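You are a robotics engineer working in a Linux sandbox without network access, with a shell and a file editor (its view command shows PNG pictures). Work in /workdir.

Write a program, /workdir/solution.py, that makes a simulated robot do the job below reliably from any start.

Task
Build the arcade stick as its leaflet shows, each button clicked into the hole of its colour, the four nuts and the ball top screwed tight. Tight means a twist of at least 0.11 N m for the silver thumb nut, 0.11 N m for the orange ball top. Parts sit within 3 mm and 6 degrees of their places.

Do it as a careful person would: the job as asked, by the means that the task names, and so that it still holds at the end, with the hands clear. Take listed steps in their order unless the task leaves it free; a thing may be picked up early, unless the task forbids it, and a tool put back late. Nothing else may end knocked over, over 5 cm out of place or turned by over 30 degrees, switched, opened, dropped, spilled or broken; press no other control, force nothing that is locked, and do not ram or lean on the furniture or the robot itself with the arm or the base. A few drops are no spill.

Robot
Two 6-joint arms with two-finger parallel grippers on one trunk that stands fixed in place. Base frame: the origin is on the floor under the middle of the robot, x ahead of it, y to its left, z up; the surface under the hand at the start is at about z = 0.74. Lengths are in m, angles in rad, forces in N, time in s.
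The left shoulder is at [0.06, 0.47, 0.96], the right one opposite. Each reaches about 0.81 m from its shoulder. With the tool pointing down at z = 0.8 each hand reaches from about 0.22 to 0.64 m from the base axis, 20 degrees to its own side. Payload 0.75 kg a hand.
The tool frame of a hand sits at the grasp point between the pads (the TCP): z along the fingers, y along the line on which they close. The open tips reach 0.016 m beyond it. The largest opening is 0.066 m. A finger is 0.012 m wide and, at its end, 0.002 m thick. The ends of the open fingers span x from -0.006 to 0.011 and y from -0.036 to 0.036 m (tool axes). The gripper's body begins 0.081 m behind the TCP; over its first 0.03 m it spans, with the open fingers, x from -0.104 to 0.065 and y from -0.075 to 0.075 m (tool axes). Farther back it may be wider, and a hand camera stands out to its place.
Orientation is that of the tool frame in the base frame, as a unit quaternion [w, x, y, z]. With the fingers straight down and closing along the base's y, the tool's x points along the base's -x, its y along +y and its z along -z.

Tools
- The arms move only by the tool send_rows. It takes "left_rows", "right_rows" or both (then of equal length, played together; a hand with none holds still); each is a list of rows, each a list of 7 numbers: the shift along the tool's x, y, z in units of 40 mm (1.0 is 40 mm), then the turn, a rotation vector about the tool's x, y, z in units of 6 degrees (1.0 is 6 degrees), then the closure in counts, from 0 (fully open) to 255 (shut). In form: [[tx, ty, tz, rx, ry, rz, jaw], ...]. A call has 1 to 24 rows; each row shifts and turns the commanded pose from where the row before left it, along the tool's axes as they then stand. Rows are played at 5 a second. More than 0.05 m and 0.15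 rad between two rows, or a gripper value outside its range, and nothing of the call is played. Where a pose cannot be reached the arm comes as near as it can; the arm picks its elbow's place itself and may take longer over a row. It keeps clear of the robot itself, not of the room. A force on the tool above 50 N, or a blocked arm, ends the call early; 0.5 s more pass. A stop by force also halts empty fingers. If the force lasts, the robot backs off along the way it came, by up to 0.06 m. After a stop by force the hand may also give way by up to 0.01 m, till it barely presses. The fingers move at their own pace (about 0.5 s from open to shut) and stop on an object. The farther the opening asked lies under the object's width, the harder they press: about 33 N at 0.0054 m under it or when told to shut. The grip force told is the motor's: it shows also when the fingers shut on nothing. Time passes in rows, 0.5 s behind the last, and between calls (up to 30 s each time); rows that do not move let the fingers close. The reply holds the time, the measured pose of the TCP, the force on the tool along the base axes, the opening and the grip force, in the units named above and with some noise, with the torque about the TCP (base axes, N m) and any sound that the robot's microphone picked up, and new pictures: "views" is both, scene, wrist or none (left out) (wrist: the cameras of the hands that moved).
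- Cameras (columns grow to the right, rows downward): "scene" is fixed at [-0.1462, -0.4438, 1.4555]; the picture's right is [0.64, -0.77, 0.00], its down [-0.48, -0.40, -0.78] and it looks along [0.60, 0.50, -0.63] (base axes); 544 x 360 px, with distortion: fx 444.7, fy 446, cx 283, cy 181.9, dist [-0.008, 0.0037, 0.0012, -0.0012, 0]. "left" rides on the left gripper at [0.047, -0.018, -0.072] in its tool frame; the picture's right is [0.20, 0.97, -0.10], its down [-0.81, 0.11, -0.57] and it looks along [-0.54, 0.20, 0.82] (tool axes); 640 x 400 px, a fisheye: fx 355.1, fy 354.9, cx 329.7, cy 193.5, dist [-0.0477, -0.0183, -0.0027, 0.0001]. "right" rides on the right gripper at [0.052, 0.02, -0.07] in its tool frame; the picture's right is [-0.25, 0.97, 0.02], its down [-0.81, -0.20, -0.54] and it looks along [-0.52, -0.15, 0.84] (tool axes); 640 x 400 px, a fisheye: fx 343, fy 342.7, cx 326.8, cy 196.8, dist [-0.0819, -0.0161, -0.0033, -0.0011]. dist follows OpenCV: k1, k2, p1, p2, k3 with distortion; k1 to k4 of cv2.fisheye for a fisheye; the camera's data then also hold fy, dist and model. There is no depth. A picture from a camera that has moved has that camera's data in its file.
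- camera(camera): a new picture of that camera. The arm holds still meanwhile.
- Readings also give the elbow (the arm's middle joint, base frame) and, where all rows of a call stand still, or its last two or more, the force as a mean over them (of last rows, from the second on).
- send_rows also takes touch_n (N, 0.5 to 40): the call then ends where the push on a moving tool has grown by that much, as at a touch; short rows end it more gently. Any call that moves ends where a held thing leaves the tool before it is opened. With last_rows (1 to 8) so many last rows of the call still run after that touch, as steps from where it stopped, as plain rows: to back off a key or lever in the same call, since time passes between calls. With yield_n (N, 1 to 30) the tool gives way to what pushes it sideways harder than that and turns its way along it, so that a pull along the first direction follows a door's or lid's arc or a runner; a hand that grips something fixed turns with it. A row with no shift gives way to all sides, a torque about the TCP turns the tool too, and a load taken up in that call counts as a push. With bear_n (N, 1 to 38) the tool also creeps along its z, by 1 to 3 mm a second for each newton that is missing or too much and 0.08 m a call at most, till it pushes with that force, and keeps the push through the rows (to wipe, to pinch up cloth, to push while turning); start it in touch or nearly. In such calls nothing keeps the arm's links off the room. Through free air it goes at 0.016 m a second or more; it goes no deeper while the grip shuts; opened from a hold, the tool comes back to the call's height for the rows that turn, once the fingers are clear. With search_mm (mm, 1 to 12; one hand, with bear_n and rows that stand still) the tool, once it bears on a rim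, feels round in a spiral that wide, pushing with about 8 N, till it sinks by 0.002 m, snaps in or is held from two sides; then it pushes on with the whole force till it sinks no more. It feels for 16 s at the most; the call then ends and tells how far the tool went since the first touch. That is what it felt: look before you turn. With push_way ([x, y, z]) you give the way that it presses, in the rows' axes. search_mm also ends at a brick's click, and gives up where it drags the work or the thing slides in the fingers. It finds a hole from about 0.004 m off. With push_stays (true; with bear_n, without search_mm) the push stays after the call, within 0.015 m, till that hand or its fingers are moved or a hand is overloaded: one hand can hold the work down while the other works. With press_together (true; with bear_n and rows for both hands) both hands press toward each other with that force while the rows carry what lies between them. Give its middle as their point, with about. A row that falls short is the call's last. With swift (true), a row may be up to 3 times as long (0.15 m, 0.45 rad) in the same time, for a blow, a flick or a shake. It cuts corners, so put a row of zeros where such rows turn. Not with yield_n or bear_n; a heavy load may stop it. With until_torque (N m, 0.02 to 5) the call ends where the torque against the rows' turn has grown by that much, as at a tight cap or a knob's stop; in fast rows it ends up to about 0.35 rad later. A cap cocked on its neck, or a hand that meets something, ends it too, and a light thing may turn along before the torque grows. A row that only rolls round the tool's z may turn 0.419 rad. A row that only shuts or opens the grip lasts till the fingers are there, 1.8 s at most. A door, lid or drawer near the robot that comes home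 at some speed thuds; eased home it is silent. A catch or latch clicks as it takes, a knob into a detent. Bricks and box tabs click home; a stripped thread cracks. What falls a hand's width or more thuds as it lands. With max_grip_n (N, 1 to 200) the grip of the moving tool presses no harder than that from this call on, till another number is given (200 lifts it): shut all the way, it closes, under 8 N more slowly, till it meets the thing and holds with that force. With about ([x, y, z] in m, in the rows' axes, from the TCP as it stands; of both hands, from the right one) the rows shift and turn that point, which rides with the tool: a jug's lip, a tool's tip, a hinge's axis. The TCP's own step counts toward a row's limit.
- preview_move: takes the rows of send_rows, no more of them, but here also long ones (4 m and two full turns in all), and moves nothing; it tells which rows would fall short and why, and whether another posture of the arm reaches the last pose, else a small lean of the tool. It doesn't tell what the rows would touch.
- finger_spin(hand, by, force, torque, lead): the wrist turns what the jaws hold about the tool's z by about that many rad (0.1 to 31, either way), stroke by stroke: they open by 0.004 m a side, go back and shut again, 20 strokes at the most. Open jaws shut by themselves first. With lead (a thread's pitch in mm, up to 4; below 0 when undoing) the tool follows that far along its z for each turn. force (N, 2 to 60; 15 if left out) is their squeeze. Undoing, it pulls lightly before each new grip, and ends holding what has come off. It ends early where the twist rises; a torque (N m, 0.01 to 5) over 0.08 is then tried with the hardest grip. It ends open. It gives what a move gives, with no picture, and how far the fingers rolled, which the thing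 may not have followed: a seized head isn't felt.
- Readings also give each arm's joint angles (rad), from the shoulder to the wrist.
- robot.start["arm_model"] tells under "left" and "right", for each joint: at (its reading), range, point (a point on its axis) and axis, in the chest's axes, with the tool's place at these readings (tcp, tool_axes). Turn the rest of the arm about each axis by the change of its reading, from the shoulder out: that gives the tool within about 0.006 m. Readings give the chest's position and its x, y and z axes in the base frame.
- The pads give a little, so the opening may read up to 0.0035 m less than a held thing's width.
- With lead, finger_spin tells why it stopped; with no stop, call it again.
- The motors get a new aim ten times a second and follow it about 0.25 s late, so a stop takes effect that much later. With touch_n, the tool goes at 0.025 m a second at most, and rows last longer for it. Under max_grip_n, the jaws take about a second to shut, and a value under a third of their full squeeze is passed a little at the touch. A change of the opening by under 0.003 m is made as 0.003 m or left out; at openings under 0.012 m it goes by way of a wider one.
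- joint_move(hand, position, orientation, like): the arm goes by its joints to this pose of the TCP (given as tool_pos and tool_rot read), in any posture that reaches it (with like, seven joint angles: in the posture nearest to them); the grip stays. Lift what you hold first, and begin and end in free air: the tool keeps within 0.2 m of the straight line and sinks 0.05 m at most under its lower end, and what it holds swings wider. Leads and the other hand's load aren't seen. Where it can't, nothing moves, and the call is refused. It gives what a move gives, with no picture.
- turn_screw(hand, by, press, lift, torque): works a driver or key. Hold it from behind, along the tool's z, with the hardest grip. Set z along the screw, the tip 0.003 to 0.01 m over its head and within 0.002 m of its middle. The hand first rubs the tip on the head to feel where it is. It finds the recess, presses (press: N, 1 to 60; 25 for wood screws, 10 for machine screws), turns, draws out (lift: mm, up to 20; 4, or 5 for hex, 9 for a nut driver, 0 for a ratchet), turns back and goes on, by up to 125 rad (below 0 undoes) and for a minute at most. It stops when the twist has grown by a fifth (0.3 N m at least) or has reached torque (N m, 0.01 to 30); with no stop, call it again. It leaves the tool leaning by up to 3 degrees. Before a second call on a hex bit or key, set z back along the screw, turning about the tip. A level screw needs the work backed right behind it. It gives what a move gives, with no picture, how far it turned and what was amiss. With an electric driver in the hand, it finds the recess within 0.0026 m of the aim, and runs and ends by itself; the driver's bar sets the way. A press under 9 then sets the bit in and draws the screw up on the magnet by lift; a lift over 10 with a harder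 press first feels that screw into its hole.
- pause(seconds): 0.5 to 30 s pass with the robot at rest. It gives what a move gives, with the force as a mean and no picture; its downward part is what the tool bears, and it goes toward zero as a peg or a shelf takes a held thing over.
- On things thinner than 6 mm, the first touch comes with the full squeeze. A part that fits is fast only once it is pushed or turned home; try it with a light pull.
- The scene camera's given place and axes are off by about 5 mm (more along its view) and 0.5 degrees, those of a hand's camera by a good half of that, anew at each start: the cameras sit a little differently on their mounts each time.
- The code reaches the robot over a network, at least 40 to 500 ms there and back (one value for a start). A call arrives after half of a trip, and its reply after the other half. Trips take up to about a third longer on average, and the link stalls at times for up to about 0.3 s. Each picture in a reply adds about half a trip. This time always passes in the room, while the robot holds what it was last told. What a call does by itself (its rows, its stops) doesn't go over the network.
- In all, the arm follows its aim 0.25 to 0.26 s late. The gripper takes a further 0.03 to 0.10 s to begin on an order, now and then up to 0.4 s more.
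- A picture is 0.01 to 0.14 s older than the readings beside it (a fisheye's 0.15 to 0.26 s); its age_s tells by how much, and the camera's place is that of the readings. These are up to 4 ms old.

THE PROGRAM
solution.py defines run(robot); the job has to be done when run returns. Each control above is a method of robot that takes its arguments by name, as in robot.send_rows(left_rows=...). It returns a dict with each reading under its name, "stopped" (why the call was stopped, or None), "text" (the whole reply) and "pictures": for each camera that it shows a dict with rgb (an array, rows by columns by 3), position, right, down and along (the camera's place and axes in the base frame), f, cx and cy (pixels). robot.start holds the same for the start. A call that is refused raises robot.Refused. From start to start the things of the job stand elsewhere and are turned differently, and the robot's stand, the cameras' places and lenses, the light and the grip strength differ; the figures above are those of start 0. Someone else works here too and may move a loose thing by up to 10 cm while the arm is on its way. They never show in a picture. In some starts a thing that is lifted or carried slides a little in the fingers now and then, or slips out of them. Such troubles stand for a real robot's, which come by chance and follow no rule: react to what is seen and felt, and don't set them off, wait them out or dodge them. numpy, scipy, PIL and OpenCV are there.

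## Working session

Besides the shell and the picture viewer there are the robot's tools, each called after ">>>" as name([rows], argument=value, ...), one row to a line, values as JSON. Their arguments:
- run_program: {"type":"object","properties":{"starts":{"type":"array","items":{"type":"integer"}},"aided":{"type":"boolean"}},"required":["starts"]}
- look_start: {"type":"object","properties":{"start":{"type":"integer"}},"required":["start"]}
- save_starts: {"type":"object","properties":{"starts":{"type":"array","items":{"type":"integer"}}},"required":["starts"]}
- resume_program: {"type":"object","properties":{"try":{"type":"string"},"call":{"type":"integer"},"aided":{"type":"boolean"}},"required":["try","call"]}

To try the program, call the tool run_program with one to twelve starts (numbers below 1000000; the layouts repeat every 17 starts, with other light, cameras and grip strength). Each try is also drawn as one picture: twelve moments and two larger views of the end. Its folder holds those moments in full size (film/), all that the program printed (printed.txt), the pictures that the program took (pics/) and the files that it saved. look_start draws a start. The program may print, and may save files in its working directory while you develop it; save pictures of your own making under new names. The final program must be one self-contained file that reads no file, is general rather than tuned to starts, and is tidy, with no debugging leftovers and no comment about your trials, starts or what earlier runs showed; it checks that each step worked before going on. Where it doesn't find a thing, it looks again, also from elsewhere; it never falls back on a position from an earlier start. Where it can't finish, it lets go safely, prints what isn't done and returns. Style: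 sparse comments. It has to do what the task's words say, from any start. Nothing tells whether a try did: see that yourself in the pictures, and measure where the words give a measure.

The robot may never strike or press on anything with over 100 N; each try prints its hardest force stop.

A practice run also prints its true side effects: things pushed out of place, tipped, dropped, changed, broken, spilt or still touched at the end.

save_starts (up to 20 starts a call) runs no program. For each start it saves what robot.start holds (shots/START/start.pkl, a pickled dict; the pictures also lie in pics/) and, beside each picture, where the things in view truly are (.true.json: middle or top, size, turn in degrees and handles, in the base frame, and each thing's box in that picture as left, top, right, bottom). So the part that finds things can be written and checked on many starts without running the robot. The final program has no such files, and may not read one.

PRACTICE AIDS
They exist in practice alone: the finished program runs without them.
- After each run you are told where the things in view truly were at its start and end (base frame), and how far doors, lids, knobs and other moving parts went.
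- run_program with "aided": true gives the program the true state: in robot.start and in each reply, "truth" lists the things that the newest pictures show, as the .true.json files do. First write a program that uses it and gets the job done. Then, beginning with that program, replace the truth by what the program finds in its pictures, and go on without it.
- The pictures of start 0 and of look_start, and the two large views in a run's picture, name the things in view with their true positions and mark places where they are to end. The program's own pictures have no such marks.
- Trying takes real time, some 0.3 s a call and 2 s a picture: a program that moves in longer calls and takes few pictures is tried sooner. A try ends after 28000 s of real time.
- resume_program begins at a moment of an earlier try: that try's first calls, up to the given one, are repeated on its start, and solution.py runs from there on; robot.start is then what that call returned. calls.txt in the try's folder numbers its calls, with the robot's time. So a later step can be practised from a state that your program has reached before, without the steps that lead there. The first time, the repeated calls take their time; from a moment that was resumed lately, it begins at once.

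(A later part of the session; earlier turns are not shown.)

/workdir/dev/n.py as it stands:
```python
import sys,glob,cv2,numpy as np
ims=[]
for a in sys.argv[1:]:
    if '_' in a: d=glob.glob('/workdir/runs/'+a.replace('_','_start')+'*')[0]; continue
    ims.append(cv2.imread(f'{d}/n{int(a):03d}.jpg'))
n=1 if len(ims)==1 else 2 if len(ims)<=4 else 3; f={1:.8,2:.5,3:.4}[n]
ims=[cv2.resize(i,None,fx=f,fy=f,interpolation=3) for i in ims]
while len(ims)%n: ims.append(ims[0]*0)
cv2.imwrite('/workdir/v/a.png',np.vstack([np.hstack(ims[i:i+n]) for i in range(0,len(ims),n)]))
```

>>> run_program(starts=[119,121])

```text
start 119: the program ran to its end; ended at 1651 s after 802 calls; force stops 0; side effects: none; picture: runs/034_start119/film.png
truly, at the start (base frame, m): encoder board middle [0.571, -0.243, 0.762], turned 83.0 degrees; lever unit middle [0.647, -0.029, 0.789], turned -78.0 degrees; control panel middle [0.512, 0.344, 0.763], turned -5.0 degrees; shaft sleeve middle [0.394, 0.003, 0.764], turned 1.0 degrees; dust washer middle [0.368, 0.063, 0.757], turned -110.0 degrees; silver thumb nut middle [0.356, 0.27, 0.755], turned 30.0 degrees; silver thumb nut middle [0.312, -0.096, 0.755], turned -94.0 degrees; silver thumb nut middle [0.414, 0.096, 0.755], turned 57.0 degrees; silver thumb nut middle [0.396, 0.18, 0.755], turned -134.0 degrees; red arcade button middle [0.509, -0.362, 0.754], turned -25.0 degrees; red arcade button middle [0.43, -0.105, 0.762], turned -9.0 degrees; yellow arcade button middle [0.338, 0.166, 0.762], turned 128.0 degrees; yellow arcade button middle [0.41, -0.347, 0.754], turned 73.0 degrees; green arcade button middle [0.404, -0.063, 0.762], turned 76.0 degrees; green arcade button middle [0.307, -0.198,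 0.762], turned -104.0 degrees; blue arcade button middle [0.45, -0.168, 0.762], turned 100.0 degrees
truly, at the end (base frame, m): encoder board middle [0.518, 0.042, 0.764], turned 86.0 degrees; lever unit middle [0.526, 0.15, 0.794], turned -94.0 degrees; control panel middle [0.52, 0.078, 0.794], turned -94.0 degrees; shaft sleeve middle [0.394, 0.003, 0.764], turned 1.0 degrees; dust washer middle [0.362, 0.057, 0.756], turned -107.0 degrees; silver thumb nut middle [0.464, 0.192, 0.802], turned 10.0 degrees; silver thumb nut middle [0.578, -0.035, 0.802], turned 136.0 degrees; silver thumb nut middle [0.449, -0.026, 0.802], turned -7.0 degrees; silver thumb nut middle [0.593, 0.183, 0.802], turned 151.0 degrees; red arcade button middle [0.531, 0.097, 0.79], turned 66.0 degrees; red arcade button middle [0.494, 0.099, 0.79], turned 0.0 degrees; yellow arcade button middle [0.344, 0.059, 0.764], turned 113.0 degrees; yellow arcade button middle [0.541, 0.06, 0.79], turned 135.0 degrees; green arcade button middle [0.538, 0.025, 0.79], turned 55.0 degrees; green arcade button middle [0.501, 0.027, 0.79], turned -16.0 degrees; blue arcade button middle [0.494, -0.008, 0.79], turned 27.0 degrees
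Setback: the left arm: stopped in row 11 (left hand): the held thing left the tool; the commanded pose is now the measured one
Setback: the left arm: out of reach
Setback: the left arm: out of reach
Setback: the left arm: out of reach
Setback: the left arm: out of reach
Setback: the left arm: out of reach
Setback: the left arm: out of reach
Setback: the left arm: out of reach
Setback: the left arm: out of reach
Setback: the left arm: out of reach
Setback: the left arm: out of reach
Setback: the left arm: out of reach
Setback: the left arm: out of reach
Setback: the left arm: out of reach
Setback: the left arm: out of reach

start 121: the program ran to its end; ended at 2223 s after 1206 calls; force stops 0; side effects: none; picture: runs/034_start121/film.png
truly, at the start (base frame, m): encoder board middle [0.546, -0.125, 0.752], turned -89.0 degrees; lever unit middle [0.617, -0.15, 0.779], turned -62.0 degrees; control panel middle [0.429, 0.424, 0.754], turned 2.0 degrees; shaft sleeve middle [0.469, 0.032, 0.754], turned -132.0 degrees; dust washer middle [0.316, 0.148, 0.748], turned -118.0 degrees; silver thumb nut middle [0.268, 0.354, 0.746], turned 44.0 degrees; silver thumb nut middle [0.323, 0.197, 0.746], turned -133.0 degrees; silver thumb nut middle [0.358, 0.236, 0.746], turned -114.0 degrees; silver thumb nut middle [0.35, 0.178, 0.746], turned 84.0 degrees; red arcade button middle [0.52, -0.204, 0.745], turned -169.0 degrees; red arcade button middle [0.4, 0.009, 0.753], turned -163.0 degrees; yellow arcade button middle [0.339, 0.068, 0.753], turned -70.0 degrees; yellow arcade button middle [0.368, -0.055, 0.753], turned -29.0 degrees; green arcade button middle [0.312, 0.022, 0.753], turned -5.0 degrees; green arcade button middle [0.456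, -0.144, 0.753], turned 80.0 degrees; blue arcade button middle [0.41, -0.276, 0.745], turned 142.0 degrees
truly, at the end (base frame, m): lever unit middle [0.459, 0.241, 0.784], turned -91.0 degrees; control panel middle [0.459, 0.171, 0.784], turned -91.0 degrees; shaft sleeve middle [0.46, 0.241, 0.796], turned -80.0 degrees; dust washer middle [0.46, 0.241, 0.786], turned -104.0 degrees; silver thumb nut middle [0.519, 0.066, 0.792], turned 111.0 degrees; silver thumb nut middle [0.522, 0.276, 0.792], turned 142.0 degrees; silver thumb nut middle [0.398, 0.278, 0.792], turned -76.0 degrees; silver thumb nut middle [0.394, 0.068, 0.792], turned -79.0 degrees; red arcade button middle [0.433, 0.191, 0.78], turned -59.0 degrees; red arcade button middle [0.469, 0.19, 0.78], turned -134.0 degrees; yellow arcade button middle [0.48, 0.155, 0.78], turned -126.0 degrees; yellow arcade button middle [0.443, 0.156, 0.78], turned 1.0 degrees; green arcade button middle [0.479, 0.121, 0.78], turned 3.0 degrees; green arcade button middle [0.443, 0.122, 0.78], turned 129.0 degrees; blue arcade button middle [0.438, 0.087, 0.78], turned -114.0 degrees; blue arcade button middle [0.475, 0.087, 0.78], turned -154.0 degrees
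Setback: the blue is not where it was
Setback: the ball is not on its thread
Setback: the ball did not go in
Setback: the ball did not go in
Setback: the ball did not go in
Setback: the ball did not go in
Setback: the ball did not go in
Setback: the ball did not go in
Setback: the ball did not go in
```

```bash
cd /workdir && grep -v 'swing\|  at \[' runs/034_start119/log.txt | cut -c1-170 | head -150
```

```text
45@78 survey 20 0.991 [array([ 0.12, -0.24, -0.03, -0.34,  1.23,  1.96]), array([-0.12, -0.  , -0.29,  0.39,  1.62, -0.95])]
45@78 CHECKPOINT 75
45@78 LEG board right -36 True [ 567.32 -243.08  758.6 ] [516.43  43.07 759.99] 4.419
47@95    #1 refind board 0.88/0.95 [ 0.2   0.5  -0.25] [-0.1 -0.1  0.1] 0.881
52@103 gripped board 28.6 29.732 [-0.15 -0.83  1.12]
54@104    #2 hold board 0.83/0.79 [0.01 0.01 0.67] [-0.   0.  -0.3] 0.829 0.849
56@107    #3 hold board 0.85/0.78 [ 0.04 -0.04  0.1 ] [-0.  0. -0.] 0.851 0.849
56@107    #4 work case 0.88/0.31 [-0.41  0.73 -0.41] [-0.1 -0.1  0.1]
64@121    #5 work case 0.89/0.24 [-0.09  0.    0.28] [0. 0. 0.]
64@121    #6 inspect board 0.75/1.00 [-0.66 -0.26  0.06] [-0.  -0.2 -0. ]
64@121 CHECKPOINT 107
64@121 LEG lever right 46 False [643.84 -28.3  749.8 ] [349.   -49.   750.08] 7.938
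67@131    #7 refind lever 0.81/0.89 [ 0.09  0.26 -0.5 ] [-0.2 -0.2  0.1] 0.813
70@136 gripped lever 7.7 8.919 [-0.86  0.16 -0.6 ]
72@138    #8 hold lever 0.65/0.93 [-2.12 -2.49  2.45] [0.4 1.2 1.1] 0.478 0.652
76@148 LEG lever left 8 True [348.19 -49.18 750.08] [522.58 150.62 754.87] 0.406
79@158    #9 refind lever 0.83/1.00 [ 3.87 -1.86 -1.97] [ 0.1  0.2 -1.3] 0.828
84@166 gripped lever 7.9 8.919 [ 0.58 -1.58  1.09]
86@167    #10 hold lever 0.76/0.79 [ 0.9  -0.02 -0.1 ] [ 0.1 -0.  -0.1] 0.759 0.761
88@171    #11 hold lever 0.74/0.79 [-0.22  0.07  0.38] [ 0.  -0.   0.3] 0.744 0.769
88@171    #12 work case 0.83/0.17 [ 1.18 -0.43  0.01] [ 0.   0.  -0.1]
97@187    #13 work case 0.94/0.32 [-0.14  0.1   0.12] [0. 0. 0.]
97@187    #14 inspect lever 0.85/1.00 [ 0.72 -0.31 -0.83] [ 0.1 -0.5  0.1]
97@187 CHECKPOINT 161
97@187 LEG panel left 8 True [507.72 344.01 764.28] [519.25  79.08 794.68] 1.219
99@193    #15 refind panel 0.84/0.85 [0.25 0.27 0.39] [-0.1 -0.2  0. ] 0.839
102@198 gripped panel 15.8 15.765 [ 0.5   0.16 -0.48]
104@199    #16 hold panel 0.65/0.48 [-0.36  0.25  0.06] [-0.  -0.2 -1. ] 0.648 0.647
107@206    #17 hold panel 0.76/0.48 [-0.04  0.04  0.03] [-0. -0. -0.] 0.757 0.758
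121@234    #18 hold panel 0.73/0.49 [-0.32  0.23 -0.74] [2.5 2.8 0.4] 0.29 0.73
128@244    #19 inspect panel 0.83/0.86 [-1.    0.77  0.41] [ 0.1 -0.  -0.1]
128@244 CHECKPOINT 245
128@244 LEG nut right 32 True [308.64 -95.7  750.17] [575.6  -33.05 802.52] 2.795
132@259    #20 refind nut 0.65/1.00 [ 0.66 -0.1   0.47] [ 0.1  0.1 -0.8] 0.648
138@268 gripped nut 18.2 18.83 [-0.3   0.59  2.84]
140@270    #21 hold nut 0.45/0.70 [-0.23  0.16 -0.17] [-0.1 -0.  -0. ] 0.454 0.519
142@275    #22 hold nut 0.65/0.69 [ 0.09 -0.03  0.04] [-0. -0. -0.] 0.652 0.591
142@275    #23 work panel 0.84/0.76 [-0.68 -0.69  0.01] [-0.   0.1  0.1]
149@290 STROKES right 40.0 1.466
235@476    #24 work panel 0.93/0.38 [-0.71 -0.86 -0.02] [ 0.   0.  -0.3]
235@476    #25 inspect nut 0.52/1.00 [-0.24  0.53  0.45] [-0.1 -0.1 -0. ]
235@476 CHECKPOINT 628
235@476 LEG nut left 8 True [392.75 180.02 750.04] [588.67 182.14 802.43] 0.996
238@485    #26 refind nut 0.45/1.00 [0.51 0.25 0.32] [0.  0.2 1.4] 0.451
244@493 gripped nut 18.0 18.83 [0.15 1.1  0.09]
246@495    #27 hold nut 0.49/0.70 [0.41 0.14 0.01] [-0.   0.   0.1] 0.493 0.452
248@499    #28 hold nut 0.55/0.69 [-0.22  0.11  0.24] [-0.  -0.   0.1] 0.551 0.558
248@499    #29 work panel 0.82/0.49 [0.57 0.25 0.16] [-0.  -0.1  0. ]
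260@524 STROKES left 16.0 2.409
317@672    #30 work panel 0.86/0.30 [-0.68 -0.46  0.2 ] [ 0.   0.  -0.1]
317@672    #31 inspect nut 0.47/1.00 [0.14 0.65 0.55] [-0.1  0.  -0. ]
317@672 CHECKPOINT 934
317@672 LEG nut left 16 True [410.53  96.32 750.15] [446.   -26.28 802.93] 1.304
319@677    #32 refind nut 0.50/1.00 [-0.3   0.38  0.21] [-0. -0.  4.] 0.503
322@682 gripped nut 18.2 18.83 [-0.71  0.37  0.5 ]
324@683    #33 hold nut 0.53/0.71 [ 0.21  0.38 -0.16] [-0.   0.   0.1] 0.526 0.465
326@687    #34 hold nut 0.66/0.70 [-1.08  1.07  1.25] [1.9 1.9 0.7] 0.567 0.657
326@687    #35 work panel 0.91/0.71 [-0.31 -0.17 -0.54] [ 0.1 -0.  -0.1]
339@712    #36 hold nut 0.61/0.70 [ 0.07 -0.09 -0.05] [0. 0. 0.] 0.605 0.534
339@712    #37 work panel 0.92/0.70 [-0.07 -0.   -0.09] [ 0.  0. -0.]
352@737    #38 hold nut 0.59/0.70 [-0.04  0.07  0.05] [0. 0. 0.] 0.588 0.584
352@737    #39 work panel 0.92/0.71 [-0.04 -0.01 -0.04] [-0.  0.  0.]
364@762 STROKES right 8.0 2.932
416@903    #40 work panel 0.88/0.74 [-0.62 -0.88  0.18] [-0.   0.   0.1]
416@903    #41 inspect nut 0.74/1.00 [0.88 0.31 0.34] [-0.2 -0.  -0. ]
416@903 CHECKPOINT 1346
416@903 LEG nut left 0 True [352.57 270.08 750.05] [460.63 191.22 802.43] 0.433
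420@914    #42 refind nut 0.79/1.00 [ 0.61  0.43 -0.05] [ 0.1 -0.1 -0.1] 0.789
423@919 gripped nut 17.3 18.83 [ 0.25 -0.63  1.13]
425@920    #43 hold nut 0.56/0.69 [ 0.36  0.13 -0.06] [ 0.   0.  -0.1] 0.56 0.526
427@924    #44 hold nut 0.60/0.70 [ 0.33 -0.22 -0.17] [ 0.  -0.   0.2] 0.6 0.58
427@924    #45 work panel 0.83/0.56 [ 0.06  0.21 -0.25] [ 0.  -0.  -0.1]
433@940 STROKES left 0.0 5.655
465@1025    #46 work panel 0.77/0.33 [-1.2  -0.16  0.33] [-0.2 -0.1  0.2]
465@1025    #47 inspect nut 0.64/1.00 [ 0.26 -0.17  2.51] [-0.1  0.1 -0. ]
465@1025 CHECKPOINT 1555
465@1025 LEG red right 0 False [ 504.85 -361.32  742.95] [343.   -46.   750.08] 3.655
468@1034    #48 refind red 0.95/1.00 [0.12 0.03 0.26] [-0. -0. -0.] 0.95
471@1040 gripped red 31.0 32.705 [ 0.31 -0.57 -0.63]
473@1041    #49 hold red 0.81/0.77 [-0.83 -0.09  0.15] [ 0.   0.  -0.1] 0.812 0.813
477@1051 LEG red left 8 True [344.68 -48.78 750.08] [528.44  97.19 789.75] 0.897
480@1061    #50 refind red 0.84/1.00 [ 0.81 -0.71 -0.11] [ 0.1  0.2 -3.1] 0.836
486@1070 gripped red 31.0 32.705 [-0.08 -0.56  0.63]
488@1072    #51 hold red 0.76/0.75 [ 0.33  0.02 -0.6 ] [-0.  -0.   0.3] 0.759 0.795
490@1076    #52 hold red 0.71/0.76 [ 0.42 -0.05 -0.44] [0.  0.  0.3] 0.706 0.75
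490@1076    #53 work panel 0.79/0.63 [ 0.14  0.38 -1.35] [ 0.3  0.1 -0.1]
505@1102   pressed 8 [ 0.39 -0.77  2.8 ] [-4.6, 3.1, 10.8]
506@1104   pressed 20 [ 0.35 -0.33  2.59] [2.6, -2.5, 16.1]
507@1106       >> send_rows heard: snap
507@1106   pressed 30 [ 0.46 -0.45  1.12] [2.8, -2.8, 27.7]
508@1108 CHECKPOINT 1662
508@1108 LEG red right 0 False [ 426.77 -104.36  750.66] [343.   -46.   750.08] 3.559
512@1120    #54 refind red 0.95/1.00 [0.26 0.59 0.08] [-0.1  0.  -0.1] 0.948
517@1127 gripped red 31.0 32.705 [-0.33  1.38  0.73]
519@1129    #55 hold red 0.75/0.74 [-0.1   0.41  0.5 ] [ 0.   0.  -0.1] 0.752 0.828
523@1138 LEG red left 8 True [343.3  -46.13 750.08] [490.99 100.23 788.51] 0.648
526@1148    #56 refind red 0.78/1.00 [ 0.59 -0.96 -0.18] [ 0.1  0.1 -2.9] 0.785
532@1157 gripped red 31.0 32.705 [2.38 0.31 1.21]
534@1158    #57 hold red 0.71/0.77 [ 0.82 -0.52  0.17] [-0.  -0.  -0.1] 0.715 0.723
536@1162    #58 hold red 0.51/0.77 [ 0.04  0.1  -0.01] [ 0.  -0.  -0.3] 0.512 0.268
536@1162    #59 work panel 0.77/0.40 [-0.02 -0.48  1.45] [-0.1 -0.1 -0.1]
545@1177   pressed 8 [-0.51 -0.19  0.93] [-1.1, 0.2, 11.2]
546@1179       >> send_rows heard: snap
546@1179   pressed 20 [-0.13 -0.2  -0.06] [-1.1, 0.3, 21.5]
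547@1181 CHECKPOINT 1738
547@1181 LEG yellow left 16 True [334.93 166.21 750.97] [537.97  60.71 789.86] 1.472
549@1185    #60 refind yellow 0.85/1.00 [ 0.61 -0.4  -0.56] [ 0.2 -0.   0. ] 0.854
552@1190 gripped yellow 31.0 32.705 [ 0.25 -0.29 -0.82]
554@1192    #61 hold yellow 0.74/0.79 [ 0.42 -0.28 -0.19] [-2.8  1.4  0.2] 0.659 0.74
555@1196       >> send_rows heard: thud | stopped in row 11 (left hand): the held thing left the tool; the commanded pose is now the measured one
555@1196 SETBACK the left arm: stopped in row 11 (left hand): the held thing left the tool; the commanded pose is now the measured one
603@1280 review panel 0.856 0.804 [-0.36 -0.29  0.21]
603@1280 looked around [('yellow', [407.0, -347.0, 743.0], 2), ('yellow', [336.0, 59.0, 780.0], 164)] 19
603@1280 CHECKPOINT 1834
603@1280 LEG yellow right 0 False [ 406.25 -346.79  742.88] [343.   -43.   750.08] 4.027
605@1293    #62 refind yellow 0.98/1.00 [ 0.47  0.53 -0.23] [-0.   0.  -3.5] 0.981
608@1298 gripped yellow 31.1 32.705 [-0.27 -0.12 -0.18]
610@1299    #63 hold yellow 0.80/0.77 [-0.05  0.03  0.36] [ 0.   0.  -0.3] 0.801 0.827
614@1309 LEG yellow left 16 True [345.72 -43.   750.08] [537.59  60.39 790.08] 1.284
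617@1318    #64 refind yellow 0.86/1.00 [ 0.96 -0.86 -0.43] [0.1 0.1 5.1] 0.856
623@1328 gripped yellow 31.0 32.705 [-0.94  0.17  0.14]
625@1329    #65 hold yellow 0.68/0.79 [ 1.18 -0.84  0.02] [-0.  -0.  -0.1] 0.681 0.741
627@1332    #66 hold yellow 0.66/0.79 [-0.23  0.21  0.12] [-0.   0.  -0.1] 0.663 0.668
627@1332    #67 work panel 0.83/0.54 [ 0.52  0.7  -0.12] [ 0.  -0.   0.1]
642@1363   pressed 8 [ 0.8  -0.01  2.11] [5.0, -3.4, 11.0]
643@1365   pressed 20 [0.45 0.39 1.22] [6.7, -3.6, 17.9]
644@1368   pressed 30 [-0.84  1.02  1.02] [1.1, 0.7, 22.9]
645@1371       >> send_rows heard: snap
645@1371   pressed 38 [0.28 0.64 0.23] [14.0, -11.5, 33.2]
646@1372 CHECKPOINT 1960
646@1372 LEG yellow left 135 False [342.02  59.54 780.55] [511.9  289.95 764.24] 7.353
647@1378       >> send_rows left hand out of reach, approached as far as the arm can: row 22 (row 22: the arm would meet the robot's body; short by 0.019 m and 0.017 rad)
647@1378 SETBACK the left arm: out of reach
648@1380 CHECKPOINT 1964
648@1380 LEG yellow left 135 False [342.02  59.54 780.55] [511.9  289.95 764.24] 7.353
651@1384       >> send_rows left hand out of reach, approached as far as the arm can: row 5 (row 5: the arm would meet the robot's body; short by 0.022 m and 0.0 rad)
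651@1384 SETBACK the left arm: out of reach
652@1385 CHECKPOINT 1968
652@1385 LEG green left 24 True [ 366.84 -127.7   751.04] [535.67  25.53 789.93] 2.517
656@1393    #68 refind green 0.67/1.00 [ 0.43  1.13 -0.32] [ 0.2 -0.1 -3.6] 0.672
659@1398 gripped green 31.1 32.705 [ 0.7  -0.32  0.52]
661@1399    #69 hold green 0.68/0.81 [ 1.16 -1.25 -0.88] [ 0. -0.  0.] 0.678 0.756
663@1403    #70 hold green 0.54/0.82 [-0.9   1.47  0.63] [-0.   0.   0.1] 0.541 0.528
663@1403    #71 work panel 0.90/0.32 [ 0.07 -0.04 -0.4 ] [ 0.   0.  -0.1]
674@1424   pressed 8 [-0.23  0.29  2.97] [-3.5, 3.9, 11.8]
675@1426   pressed 20 [-1.1   1.07  2.36] [3.6, -2.8, 18.3]
676@1429   pressed 30 [-2.2   2.24  1.96] [-1.0, 2.1, 23.7]
677@1432       >> send_rows heard: snap
677@1432   pressed 38 [-1.74  1.48  1.47] [9.4, -7.2, 28.3]
678@1434 CHECKPOINT 2054
```

View /workdir/runs/034_start119/film.png

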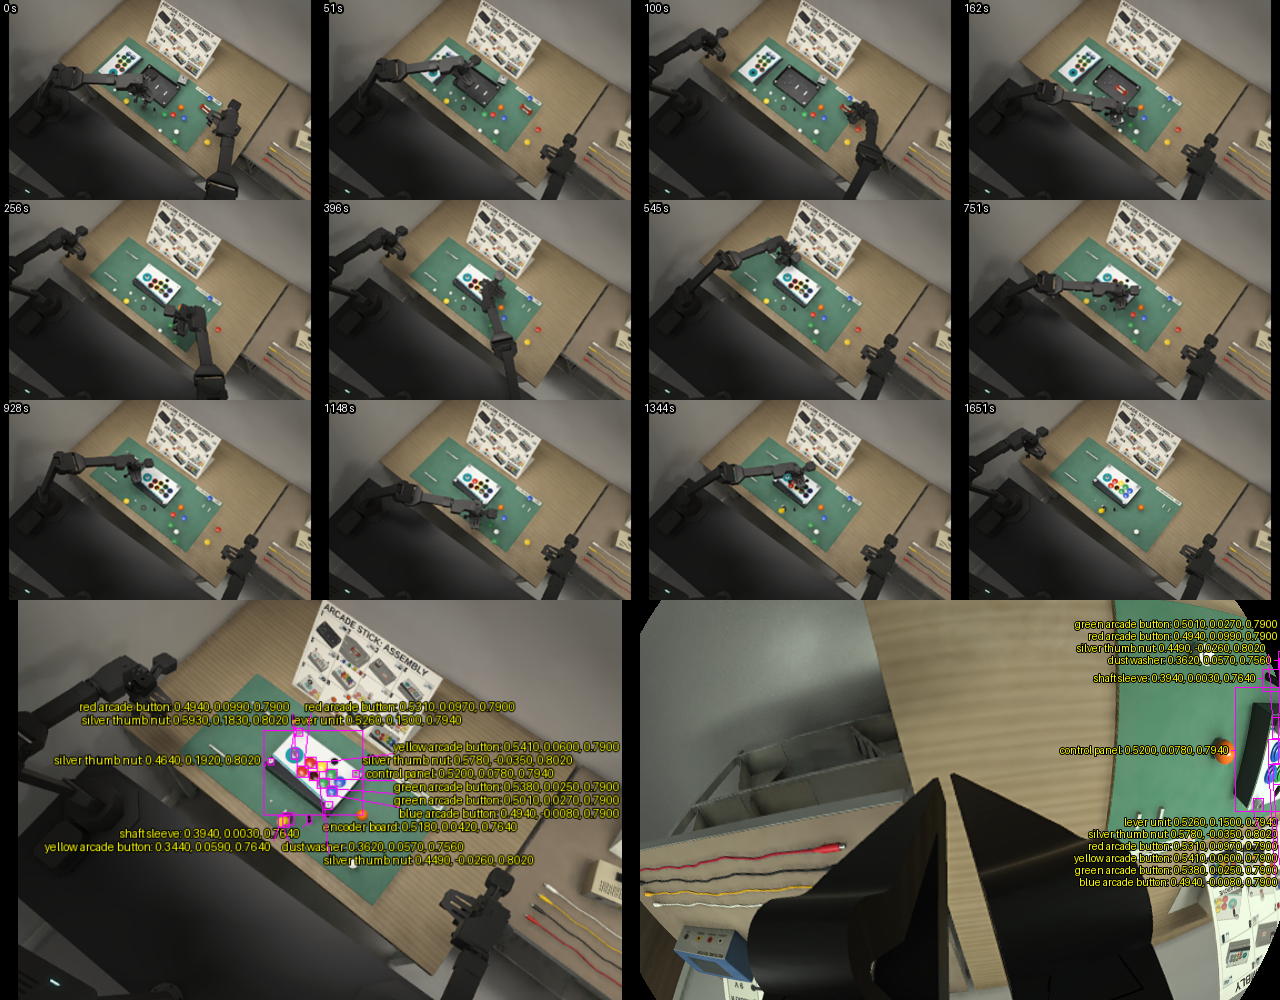

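```bash
cd /workdir && grep -v 'swing\|  at \[' runs/034_start119/log.txt | cut -c1-150 | sed -n '151,200p' | grep -v 'CHECKP\|hold\|refind'; echo; grep -v 'swing\|  at \[' runs/034_start121/log.txt | cut -c1-150 | grep -v 'CHECKP' | awk '/hold/{ if ($0 !~ /hold [a-z]+ 0\.[5-9]/) print; next} /work/{next} {print}' | head -150
```

```text
678@1434 LEG green right 24 True [ 303.13 -198.02  751.29] [498.08  28.13 789.52] 2.39
685@1450 gripped green 31.1 32.705 [0.11 0.75 0.75]
689@1457    #75 work panel 0.86/0.34 [-1.04 -0.45  0.18] [-0.1 -0.   0.1]
699@1472   pressed 8 [0.43 0.42 3.11] [-6.1, -7.0, 10.7]
700@1475   pressed 20 [-1.82 -2.63  2.1 ] [10.3, 9.7, 12.7]
701@1478       >> send_rows heard: snap
701@1478   pressed 30 [-0.09 -0.64  1.71] [13.7, 14.9, 23.2]
702@1479 LEG blue right 24 True [ 637.25 -224.06  750.48] [528.23 -10.3  789.79] 1.943
710@1491 gripped blue 31.1 32.705 [0.17 0.   0.84]
714@1496    #79 work panel 0.76/0.23 [-0.38 -0.07  0.11] [0. 0. 0.]
725@1517   pressed 8 [-0.23  0.05  2.71] [4.7, 4.9, 11.4]
726@1519   pressed 20 [-0.88 -0.63  2.11] [-1.6, -0.9, 17.8]
727@1522   pressed 30 [-1.75 -1.44  1.92] [12.0, 12.8, 20.8]
728@1526   pressed 38 [-8.09 -6.99 -1.24] [16.3, 15.9, 26.7]
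729@1528 LEG blue right 16 True [ 446.62 -167.72  750.96] [490.35  -7.76 789.87] 1.459
734@1536 gripped blue 31.0 32.705 [-0.92  1.21  0.14]
738@1543    #83 work panel 0.86/0.15 [ 0.3  -0.3  -0.23] [ 0.  -0.  -0.1]
747@1558   pressed 8 [-0.31  0.76  2.25] [1.7, 2.8, 13.2]
748@1560   pressed 20 [-1.36 -0.42  2.05] [11.1, 13.0, 10.8]
749@1563       >> send_rows heard: snap
749@1563   pressed 30 [-1.49 -0.48  0.88] [6.9, 8.0, 27.4]
750@1565 LEG yellow left 135 False [342.02  59.54 780.55] [511.9  289.95 764.24] 7.353
753@1578       >> send_rows left hand out of reach, approached as far as the arm can: row 8 (row 8: the arm would meet the robot's body; short by 0.02
753@1578 SETBACK the left arm: out of reach
754@1580 LEG yellow left 135 False [342.02  59.54 780.55] [511.9  289.95 764.24] 7.353
757@1583       >> send_rows left hand out of reach, approached as far as the arm can: row 5 (row 5: the arm would meet the robot's body; short by 0.02
757@1583 SETBACK the left arm: out of reach
758@1585 LEG yellow left 135 False [342.02  59.54 780.55] [511.9  289.95 764.24] 7.353
761@1589       >> send_rows left hand out of reach, approached as far as the arm can: row 5 (row 5: the arm would meet the robot's body; short by 0.02
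761@1589 SETBACK the left arm: out of reach
762@1591 LEG yellow left 135 False [342.02  59.54 780.55] [511.9  289.95 764.24] 7.353
765@1594       >> send_rows left hand out of reach, approached as far as the arm can: row 4 (row 4: the arm would meet the robot's body; short by 0.00
765@1594 SETBACK the left arm: out of reach
766@1596 LEG yellow left 135 False [342.02  59.54 780.55] [511.9  289.95 764.24] 7.353

45@74 survey 20 0.955 [array([-0.01, -0.03, -0.15,  0.  , -0.02,  5.33]), array([ 0.65,  0.33, -0.69, -1.6 ,  0.13,  1.1 ])]
45@74 LEG board right 8 False [ 547.02 -125.07  748.9 ] [313.   -52.   740.15] 5.002
48@96    #1 refind board 0.84/0.97 [-0.36  0.61 -0.49] [ 0.3 -0.3  0.3] 0.843
54@105 gripped board 27.6 28.663 [-1.07 -2.45  0.29]
60@115 LEG board left 8 True [315.56 -53.91 740.15] [463.51 139.93 749.7 ] 1.089
64@127    #3 refind board 0.85/0.95 [0.82 0.6  0.04] [ 0.2  0.2 -0.7] 0.85
70@135 gripped board 27.6 28.663 [ 0.44 -0.03  0.43]
82@151    #8 inspect board 0.79/0.95 [0.16 0.04 0.42] [ 0.  0. -0.]
82@151 LEG lever right 24 False [ 618.5  -150.34  740.6 ] [358.    -1.   740.15] 4.213
86@162    #9 refind lever 0.79/0.95 [ 0.31  0.59 -0.43] [-0.1 -0.1  0.3] 0.791
89@166 gripped lever 7.5 8.599 [ 0.86 -0.38  1.55]
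95@177 LEG lever left 0 True [359.47  -0.26 740.15] [461.42 243.32 744.68] 0.26
98@186    #11 refind lever 0.93/1.00 [-0.97 -0.86 -1.02] [ 0.   0.1 -0.5] 0.928
104@194 gripped lever 7.5 8.599 [ 0.9 -0.3  1.6]
121@224    #16 inspect lever 0.92/1.00 [ 0.23 -0.29 -1.14] [-0.1 -0.1  0.3]
121@224 LEG panel left 0 True [430.08 423.87 753.76] [462.93 174.79 782.92] 0.92
123@230    #17 refind panel 0.87/0.82 [0.01 0.13 0.32] [-0.1 -0.2  0.1] 0.872
126@234 gripped panel 15.1 15.198 [-0.3  -0.08 -0.68]
137@251    #20 inspect panel 0.86/0.83 [ 0.23 -0.33  0.61] [ 0.  -0.1 -0.2]
137@251 LEG nut left -12 True [269.01 353.67 740.29] [527.43  70.66 790.7 ] 1.427
139@255    #21 refind nut 0.93/1.00 [ 0.24 -0.09 -0.22] [0. 0. 3.] 0.926
142@259 gripped nut 17.2 18.153 [-0.06 -0.54 -0.42]
153@278 STROKES left 24.0 2.304
240@461    #26 inspect nut 0.75/1.00 [-0.71  0.09 -0.69] [0.1 0.  0. ]
240@461 LEG nut left 0 True [323.75 196.6  740.09] [523.7  275.46 790.82] 0.479
242@465    #27 refind nut 0.82/1.00 [ 0.29  0.2  -0.05] [ 0.2 -0.1 -1.2] 0.816
245@469 gripped nut 16.6 18.153 [0.38 0.38 0.9 ]
255@482 STROKES left 0.0 5.655
311@587    #32 inspect nut 0.62/1.00 [-0.79  0.01 -2.38] [-0.1 -0.1 -0. ]
311@587 LEG nut left 0 True [351.03 178.   740.26] [397.56  66.38 790.49] 0.764
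314@595    #33 refind nut 0.66/1.00 [-0.76  0.14  0.49] [-0.1 -0.1 -4.4] 0.663
318@600 gripped nut 17.7 18.153 [-0.01 -0.4   0.74]
328@619 STROKES left 0.0 5.655
384@725    #38 inspect nut 0.65/1.00 [-0.06  0.19 -1.33] [-0.  -0.1  0. ]
384@725 LEG nut left -12 True [359.23 236.15 740.14] [399.11 277.46 790.86] 1.187
386@731    #39 refind nut 0.95/1.00 [ 0.01  0.09 -0.27] [-0.1  0.1  1. ] 0.949
389@735 gripped nut 16.9 18.153 [-0.04  0.13  0.02]
399@754 STROKES left 0.0 5.655
455@858    #44 inspect nut 0.73/1.00 [-0.35  0.6   0.35] [ 0.  -0.2  0. ]
455@858 LEG red left 0 True [401.02   8.78 741.53] [469.76 190.15 778.22] 0.678
457@863    #45 refind red 0.76/1.00 [ 0.1   0.26 -0.62] [-0.  -0.  -8.6] 0.76
463@872 gripped red 30.2 31.53 [ 2.7  -1.29  3.5 ]
478@896   pressed 8 [0.31 0.36 1.62] [0.3, -0.3, 12.0]
479@898   pressed 20 [-0.1   0.18  1.33] [-5.8, 4.7, 22.3]
480@900       >> send_rows heard: snap
480@900   pressed 30 [0.34 0.43 0.43] [2.5, -1.0, 31.1]
481@902 LEG red right 0 False [ 521.69 -204.79  734.82] [352.   -10.   740.15] 3.27
484@911    #49 refind red 0.87/1.00 [ 0.12  0.83 -0.26] [ 0.  -0.3  2.3] 0.87
487@915 gripped red 29.9 31.53 [ 0.03 -0.09  0.75]
493@926 LEG red left 0 True [351.55  -9.55 740.15] [433.05 191.26 778.19] 0.497
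497@938    #51 refind red 0.75/1.00 [ 0.86  0.74 -0.11] [-0.2  0.  -1.1] 0.749
503@947 gripped red 29.9 31.53 [ 1.55 -0.46  1.65]
517@970   pressed 8 [ 0.87 -0.09  1.23] [-3.1, 2.2, 13.5]
518@972       >> send_rows heard: snap
518@972   pressed 20 [ 0.8   0.13 -0.18] [2.4, -1.9, 22.2]
519@973 LEG yellow left 0 True [340.04  68.43 741.17] [480.6  155.89 778.59] 0.617
521@977    #55 refind yellow 0.85/1.00 [ 0.17  0.13 -0.23] [ 0.1 -0.3  3.9] 0.854
524@981 gripped yellow 29.9 31.53 [ 0.66 -0.52 -0.73]
537@1000   pressed 8 [ 0.86 -0.16  1.84] [-4.9, 3.6, 12.4]
538@1002   pressed 20 [ 1.08 -0.28  1.63] [4.0, -2.3, 22.3]
539@1004       >> send_rows heard: snap
539@1004   pressed 30 [1.09 0.22 0.53] [4.2, -2.1, 29.4]
540@1006 LEG yellow left 8 True [369.37 -54.97 741.35] [444.12 156.74 777.9 ] 1.392
542@1009    #59 refind yellow 0.91/1.00 [-0.42  0.51 -0.5 ] [ 0.   0.2 -0.6] 0.913
548@1017 gripped yellow 29.9 31.53 [-0.05  0.52  1.04]
562@1040   pressed 8 [ 1.33 -0.16  1.22] [3.0, -1.8, 13.4]
563@1042   pressed 20 [0.84 0.55 1.02] [0.0, 1.2, 22.2]
564@1045       >> send_rows heard: snap
564@1045   pressed 30 [1.34 0.4  0.22] [2.1, -1.6, 28.4]
565@1046 LEG green left 0 True [313.08  21.87 740.48] [479.92 121.52 778.54] 0.441
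567@1049    #63 refind green 0.81/1.00 [ 0.04  0.28 -0.09] [-0.1 -0.1 -2.4] 0.807
570@1054 gripped green 29.9 31.53 [ 0.71 -0.3  -0.22]
585@1079   pressed 8 [ 1.38 -0.54  1.69] [-1.7, 3.4, 11.6]
586@1081   pressed 20 [ 1.11 -0.36  1.38] [-2.0, 1.7, 22.5]
587@1084       >> send_rows heard: snap
587@1084   pressed 30 [0.46 0.31 0.39] [0.8, 0.4, 29.8]
588@1085 LEG green right 0 False [ 457.46 -143.67  741.74] [352.   -10.   740.15] 3.483
591@1094    #67 refind green 0.83/1.00 [-0.18  0.5  -0.07] [ 0.  -0.2 -1.5] 0.828
597@1102 gripped green 29.9 31.53 [ 0.78 -0.15  2.21]
603@1111 LEG green left 0 True [352.72 -10.82 740.15] [443.73 122.09 778.18] 0.807
606@1121    #69 refind green 0.78/1.00 [ 0.44 -0.31 -0.02] [-0.3 -0.2 -6.1] 0.777
611@1129 gripped green 29.9 31.53 [-0.38 -0.21  1.42]
625@1151   pressed 8 [-0.06  0.13  1.21] [0.5, -0.6, 13.9]
626@1153       >> send_rows heard: snap
626@1153   pressed 20 [-0.29  0.7  -0.08] [3.5, -2.7, 24.1]
627@1155 LEG blue left 16 True [438.86 -32.96 741.43] [475.51  87.01 778.41] 1.261
629@1157    #73 refind blue 0.00/0.00 [ 4.73 -7.88  0.  ] [0. 0. 0.] 0.0
629@1157 SETBACK the blue is not where it was
675@1236 review panel 0.497 0.762 [-0.44  0.08  0.09]
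675@1236 looked around [('blue', [518.0, -37.0, 741.0], 1), ('blue', [412.0, -276.0, 734.0], 1)] 20
675@1236 LEG blue left 32 True [517.97 -37.11 741.34] [475.12  87.11 778.47] 3.086
677@1245    #74 refind blue 0.76/1.00 [-0.32  0.08 -0.68] [ 0.1 -0.  -3.9] 0.757
681@1251 gripped blue 29.9 31.53 [-0.14 -0.08  1.44]
695@1278   pressed 8 [-0.12 -0.1   1.76] [-1.3, 2.1, 10.8]
696@1280   pressed 20 [-0.37  0.46  1.16] [-4.6, 5.1, 21.2]
697@1282       >> send_rows heard: snap
697@1282   pressed 30 [-0.19  0.45  0.76] [7.4, -6.5, 27.9]
698@1284 LEG blue right 32 True [ 411.95 -275.67  734.15] [439.37  87.8  778.35] 3.051
701@1293    #78 refind blue 0.77/1.00 [ 1.11  0.57 -0.26] [-0.1 -0.1 -1. ] 0.765
706@1300 gripped blue 30.2 31.53 [0.51 1.2  0.07]
719@1332   pressed 8 [-1.33  0.72  0.63] [-1.3, 1.4, 15.7]
720@1334   pressed 20 [-1.16  0.82  0.33] [-3.1, 2.6, 23.9]
721@1336       >> send_rows heard: snap
721@1336   pressed 30 [-1.28  1.12 -0.27] [-4.8, 4.0, 33.1]
722@1338 LEG white right 0 False [ 342.28 -216.64  734.98] [316.    -4.   740.15] 3.328
725@1346    #82 refind white 0.91/1.00 [ 0.05  0.89 -0.54] [0.  0.  0.7] 0.906
728@1350 gripped white 24.2 25.797 [0.42 0.03 0.83]
734@1360 LEG white left 0 True [317.21  -3.39 740.15] [516.01 137.86 778.9 ] 0.598
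737@1370    #84 refind white 0.83/1.00 [ 0.58 -0.    0.05] [-0.2 -0.2 -0.8] 0.825
741@1376 gripped white 24.4 25.797 [-0.22 -0.16  1.33]
755@1400   pressed 8 [1.38 0.24 1.21] [-1.9, 2.6, 11.5]
756@1402       >> send_rows heard: snap
756@1402   pressed 20 [1.61 0.03 0.41] [9.2, -5.4, 23.6]
757@1403 LEG sleeve left 8 True [469.55  31.67 741.2 ] [460.39 240.07 801.08] 1.606
759@1407    #88 refind sleeve 0.89/1.00 [0.   0.98 0.11] [ 0.1  0.1 -2.1] 0.891
762@1411 gripped sleeve 11.4 12.421 [ 0.82 -0.76  1.29]
774@1432    #93 inspect sleeve 0.79/0.38 [-0.2   0.05 -0.66] [0.1 0.  0. ]
774@1432 LEG washer left 0 True [316.91 147.75 748.01] [460.97 240.36 794.15] 0.954
776@1436    #94 refind washer 0.77/1.00 [0.28 0.91 0.19] [ 0.  -0.  -0.8] 0.767
779@1441 gripped washer 31.5 34.396 [0.79 0.41 1.69]
797@1471    #99 inspect washer 0.73/0.78 [ 1.57  2.45 -0.41] [ 0.1  0.  -0. ]
797@1471 LEG ball left 24 True [437.48 -78.63 740.17] [457.86 239.04 823.73] 1.79
799@1475    #100 refind ball 0.89/1.00 [-0.84  1.82  0.48] [ 0.  -0.  -0.4] 0.889
805@1484 gripped ball 31.7 32.676 [ 0.75 -0.87  2.03]
814@1498 STROKES left 0.0 5.655
818@1512 SETBACK the ball is not on its thread
865@1591 review panel 0.174 0.656 [ 1.61  2.38 -5.43]
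865@1591 looked around [('ball', [438.0, 230.0, 786.0], 0)] 20
865@1591 LEG ball left 0 True [437.91 229.56 785.69] [460.27 239.87 819.24] 0.678
867@1599    #104 refind ball 0.76/1.00 [-0.23  0.16  0.19] [-0.  -0.  -8.9] 0.763
873@1608 gripped ball 31.7 32.676 [0.01 0.83 1.45]
908@1675 SETBACK the ball did not go in
913@1685 LEG ball left 0 True [438.93 229.53 785.88] [457.33 239.97 820.11] 0.761
916@1691    #112 refind ball 0.62/1.00 [-0.46 -4.45  0.61] [-0.   0.  -5.4] 0.625
921@1698 gripped ball 31.7 32.676 [ 0.3  -0.32  0.15]
962@1774 SETBACK the ball did not go in
967@1784 LEG ball left 0 True [439.47 224.43 786.5 ] [457.15 240.02 820.19] 0.665
969@1786    #120 refind ball 0.76/1.00 [-0.84 -0.52  0.9 ] [-0. -0. -1.] 0.757
973@1792 gripped ball 31.7 32.676 [ 0.14 -0.21  0.35]
1010@1862 SETBACK the ball did not go in
1015@1871 LEG ball left 0 True [439.73 223.32 787.4 ] [457.42 240.1  820.06] 0.62
1017@1873    #128 refind ball 0.77/1.00 [-0.61 -0.43  0.51] [ 0.  -0.   3.3] 0.77
1021@1878 gripped ball 31.7 32.676 [ 0.42 -0.72  0.55]
1057@1948 SETBACK the ball did not go in
1062@1957 LEG ball left 0 True [439.16 222.89 787.9 ] [457.5  239.95 820.05] 0.56
1064@1959    #136 refind ball 0.80/1.00 [-0.05 -0.39  0.58] [-0.   0.   2.5] 0.795
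1067@1964 gripped ball 31.7 32.676 [-0.32  0.59 -0.47]
1103@2033 SETBACK the ball did not go in
1108@2042 LEG ball left 0 True [438.43 223.45 788.49] [457.75 239.88 820.15] 0.514
1110@2044    #144 refind ball 0.77/1.00 [-0.01 -0.24  0.29] [-0.   0.   0.7] 0.77
```

View /workdir/runs/034_start121/film.png

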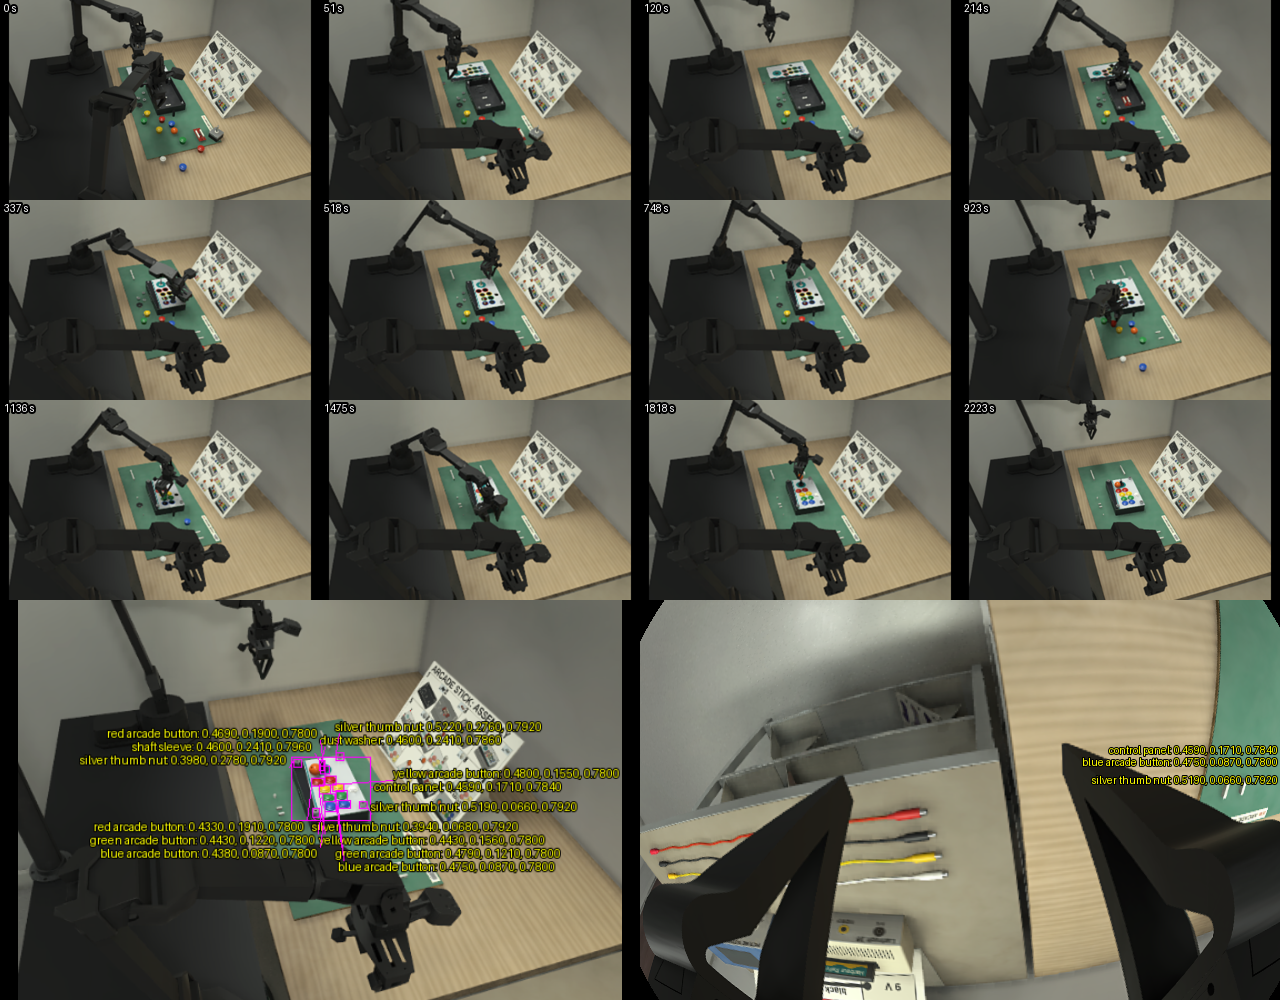

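```bash
cd /workdir && awk -F@ '$1>=757 && $1<=880' runs/034_start121/log.txt | cut -c1-170; python3 dev/n.py 034_121 97 99 102 103
```

```text
757@1403 CHECKPOINT 2102
757@1403 LEG sleeve left 8 True [469.55  31.67 741.2 ] [460.39 240.07 801.08] 1.606
759@1407    #88 refind sleeve 0.89/1.00 [0.   0.98 0.11] [ 0.1  0.1 -2.1] 0.891
762@1411 gripped sleeve 11.4 12.421 [ 0.82 -0.76  1.29]
764@1413    #89 hold sleeve 0.95/0.67 [0.44 0.28 0.24] [-0.3 -1.6  0.1] 0.682 0.952
766@1416    #90 hold sleeve 0.75/0.67 [ 0.02 -0.04  0.  ] [ 0.  -0.   0.1] 0.747 0.757
766@1416    #91 work panel 0.49/0.18 [-0.23  0.26  0.42] [-0.1 -0.  -0.2]
768@1420   at [0.47 0.16 3.82]
769@1422   at [ 0.79 -0.07  0.41]
770@1427   at [-2.37  1.55 -5.49]
771@1428   at [ -0.71   0.99 -17.3 ]
774@1432    #92 work panel 0.58/0.18 [ 0.72  0.03 -0.12] [ 0.  -0.   0.1]
774@1432    #93 inspect sleeve 0.79/0.38 [-0.2   0.05 -0.66] [0.1 0.  0. ]
774@1432 CHECKPOINT 2158
774@1432 LEG washer left 0 True [316.91 147.75 748.01] [460.97 240.36 794.15] 0.954
776@1436    #94 refind washer 0.77/1.00 [0.28 0.91 0.19] [ 0.  -0.  -0.8] 0.767
779@1441 gripped washer 31.5 34.396 [0.79 0.41 1.69]
781@1442    #95 hold washer 0.86/0.79 [ 0.39 -0.22  0.43] [ 0.2 -1.3  1.6] 0.778 0.859
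783@1445    #96 hold washer 0.83/0.79 [ 0.01 -0.04 -0.01] [ 0. -0. -0.] 0.825 0.845
783@1445    #97 work panel 0.57/0.16 [-0.27  0.02  0.03] [0. 0. 0.]
786@1450   at [0.38 0.03 3.67]
787@1451   at [ 0.33 -0.96  0.55]
788@1456   at [-0.2   0.08  0.27]
791@1460   at [-1.62  0.33  2.68]
792@1461   at [ 1.06 -0.31  0.55]
793@1466   at [-0.98  2.21 -4.61]
794@1468   at [ -0.58   1.44 -21.74]
797@1471    #98 work panel 0.48/0.17 [-2.69 -1.33  3.64] [ 0.1 -0.   0.1]
797@1471    #99 inspect washer 0.73/0.78 [ 1.57  2.45 -0.41] [ 0.1  0.  -0. ]
797@1471 CHECKPOINT 2247
797@1471 LEG ball left 24 True [437.48 -78.63 740.17] [457.86 239.04 823.73] 1.79
799@1475    #100 refind ball 0.89/1.00 [-0.84  1.82  0.48] [ 0.  -0.  -0.4] 0.889
805@1484 gripped ball 31.7 32.676 [ 0.75 -0.87  2.03]
807@1485    #101 hold ball 0.93/0.73 [ 0.08 -0.06 -0.19] [ 0. -0. -0.] 0.929 0.933
809@1490    #102 hold ball 0.86/0.73 [ 0.   -0.    0.06] [-0.  -0.  -0.1] 0.862 0.866
809@1490    #103 work panel 0.58/0.09 [ 0.74 -1.56  0.98] [-0.   0.  -0.2]
811@1493   at [1.05 0.37 3.93]
812@1495   at [-0.28  2.47 -4.3 ]
812@1495   at [-0.28  2.47 -4.3 ]
813@1496   at [ 1.75  1.2  -4.69]
814@1498 STROKES left 0.0 5.655
818@1512 SETBACK the ball is not on its thread
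865@1591 review panel 0.174 0.656 [ 1.61  2.38 -5.43]
865@1591 looked around [('ball', [438.0, 230.0, 786.0], 0)] 20
865@1591 CHECKPOINT 2368
865@1591 LEG ball left 0 True [437.91 229.56 785.69] [460.27 239.87 819.24] 0.678
867@1599    #104 refind ball 0.76/1.00 [-0.23  0.16  0.19] [-0.  -0.  -8.9] 0.763
873@1608 gripped ball 31.7 32.676 [0.01 0.83 1.45]
875@1609    #105 hold ball 0.87/0.73 [-0.59 -0.35  1.25] [ 0.  -0.  -0.1] 0.872 0.942
877@1613    #106 hold ball 0.88/0.71 [-0.18  0.08  0.3 ] [0.  0.  0.1] 0.878 0.897
877@1613    #107 work panel 0.53/0.14 [-2.84  0.22  0.82] [0. 0. 0.]
879@1616   at [-0.08  0.12  4.04]
880@1618   at [ 1.41 -0.84  1.12]
```

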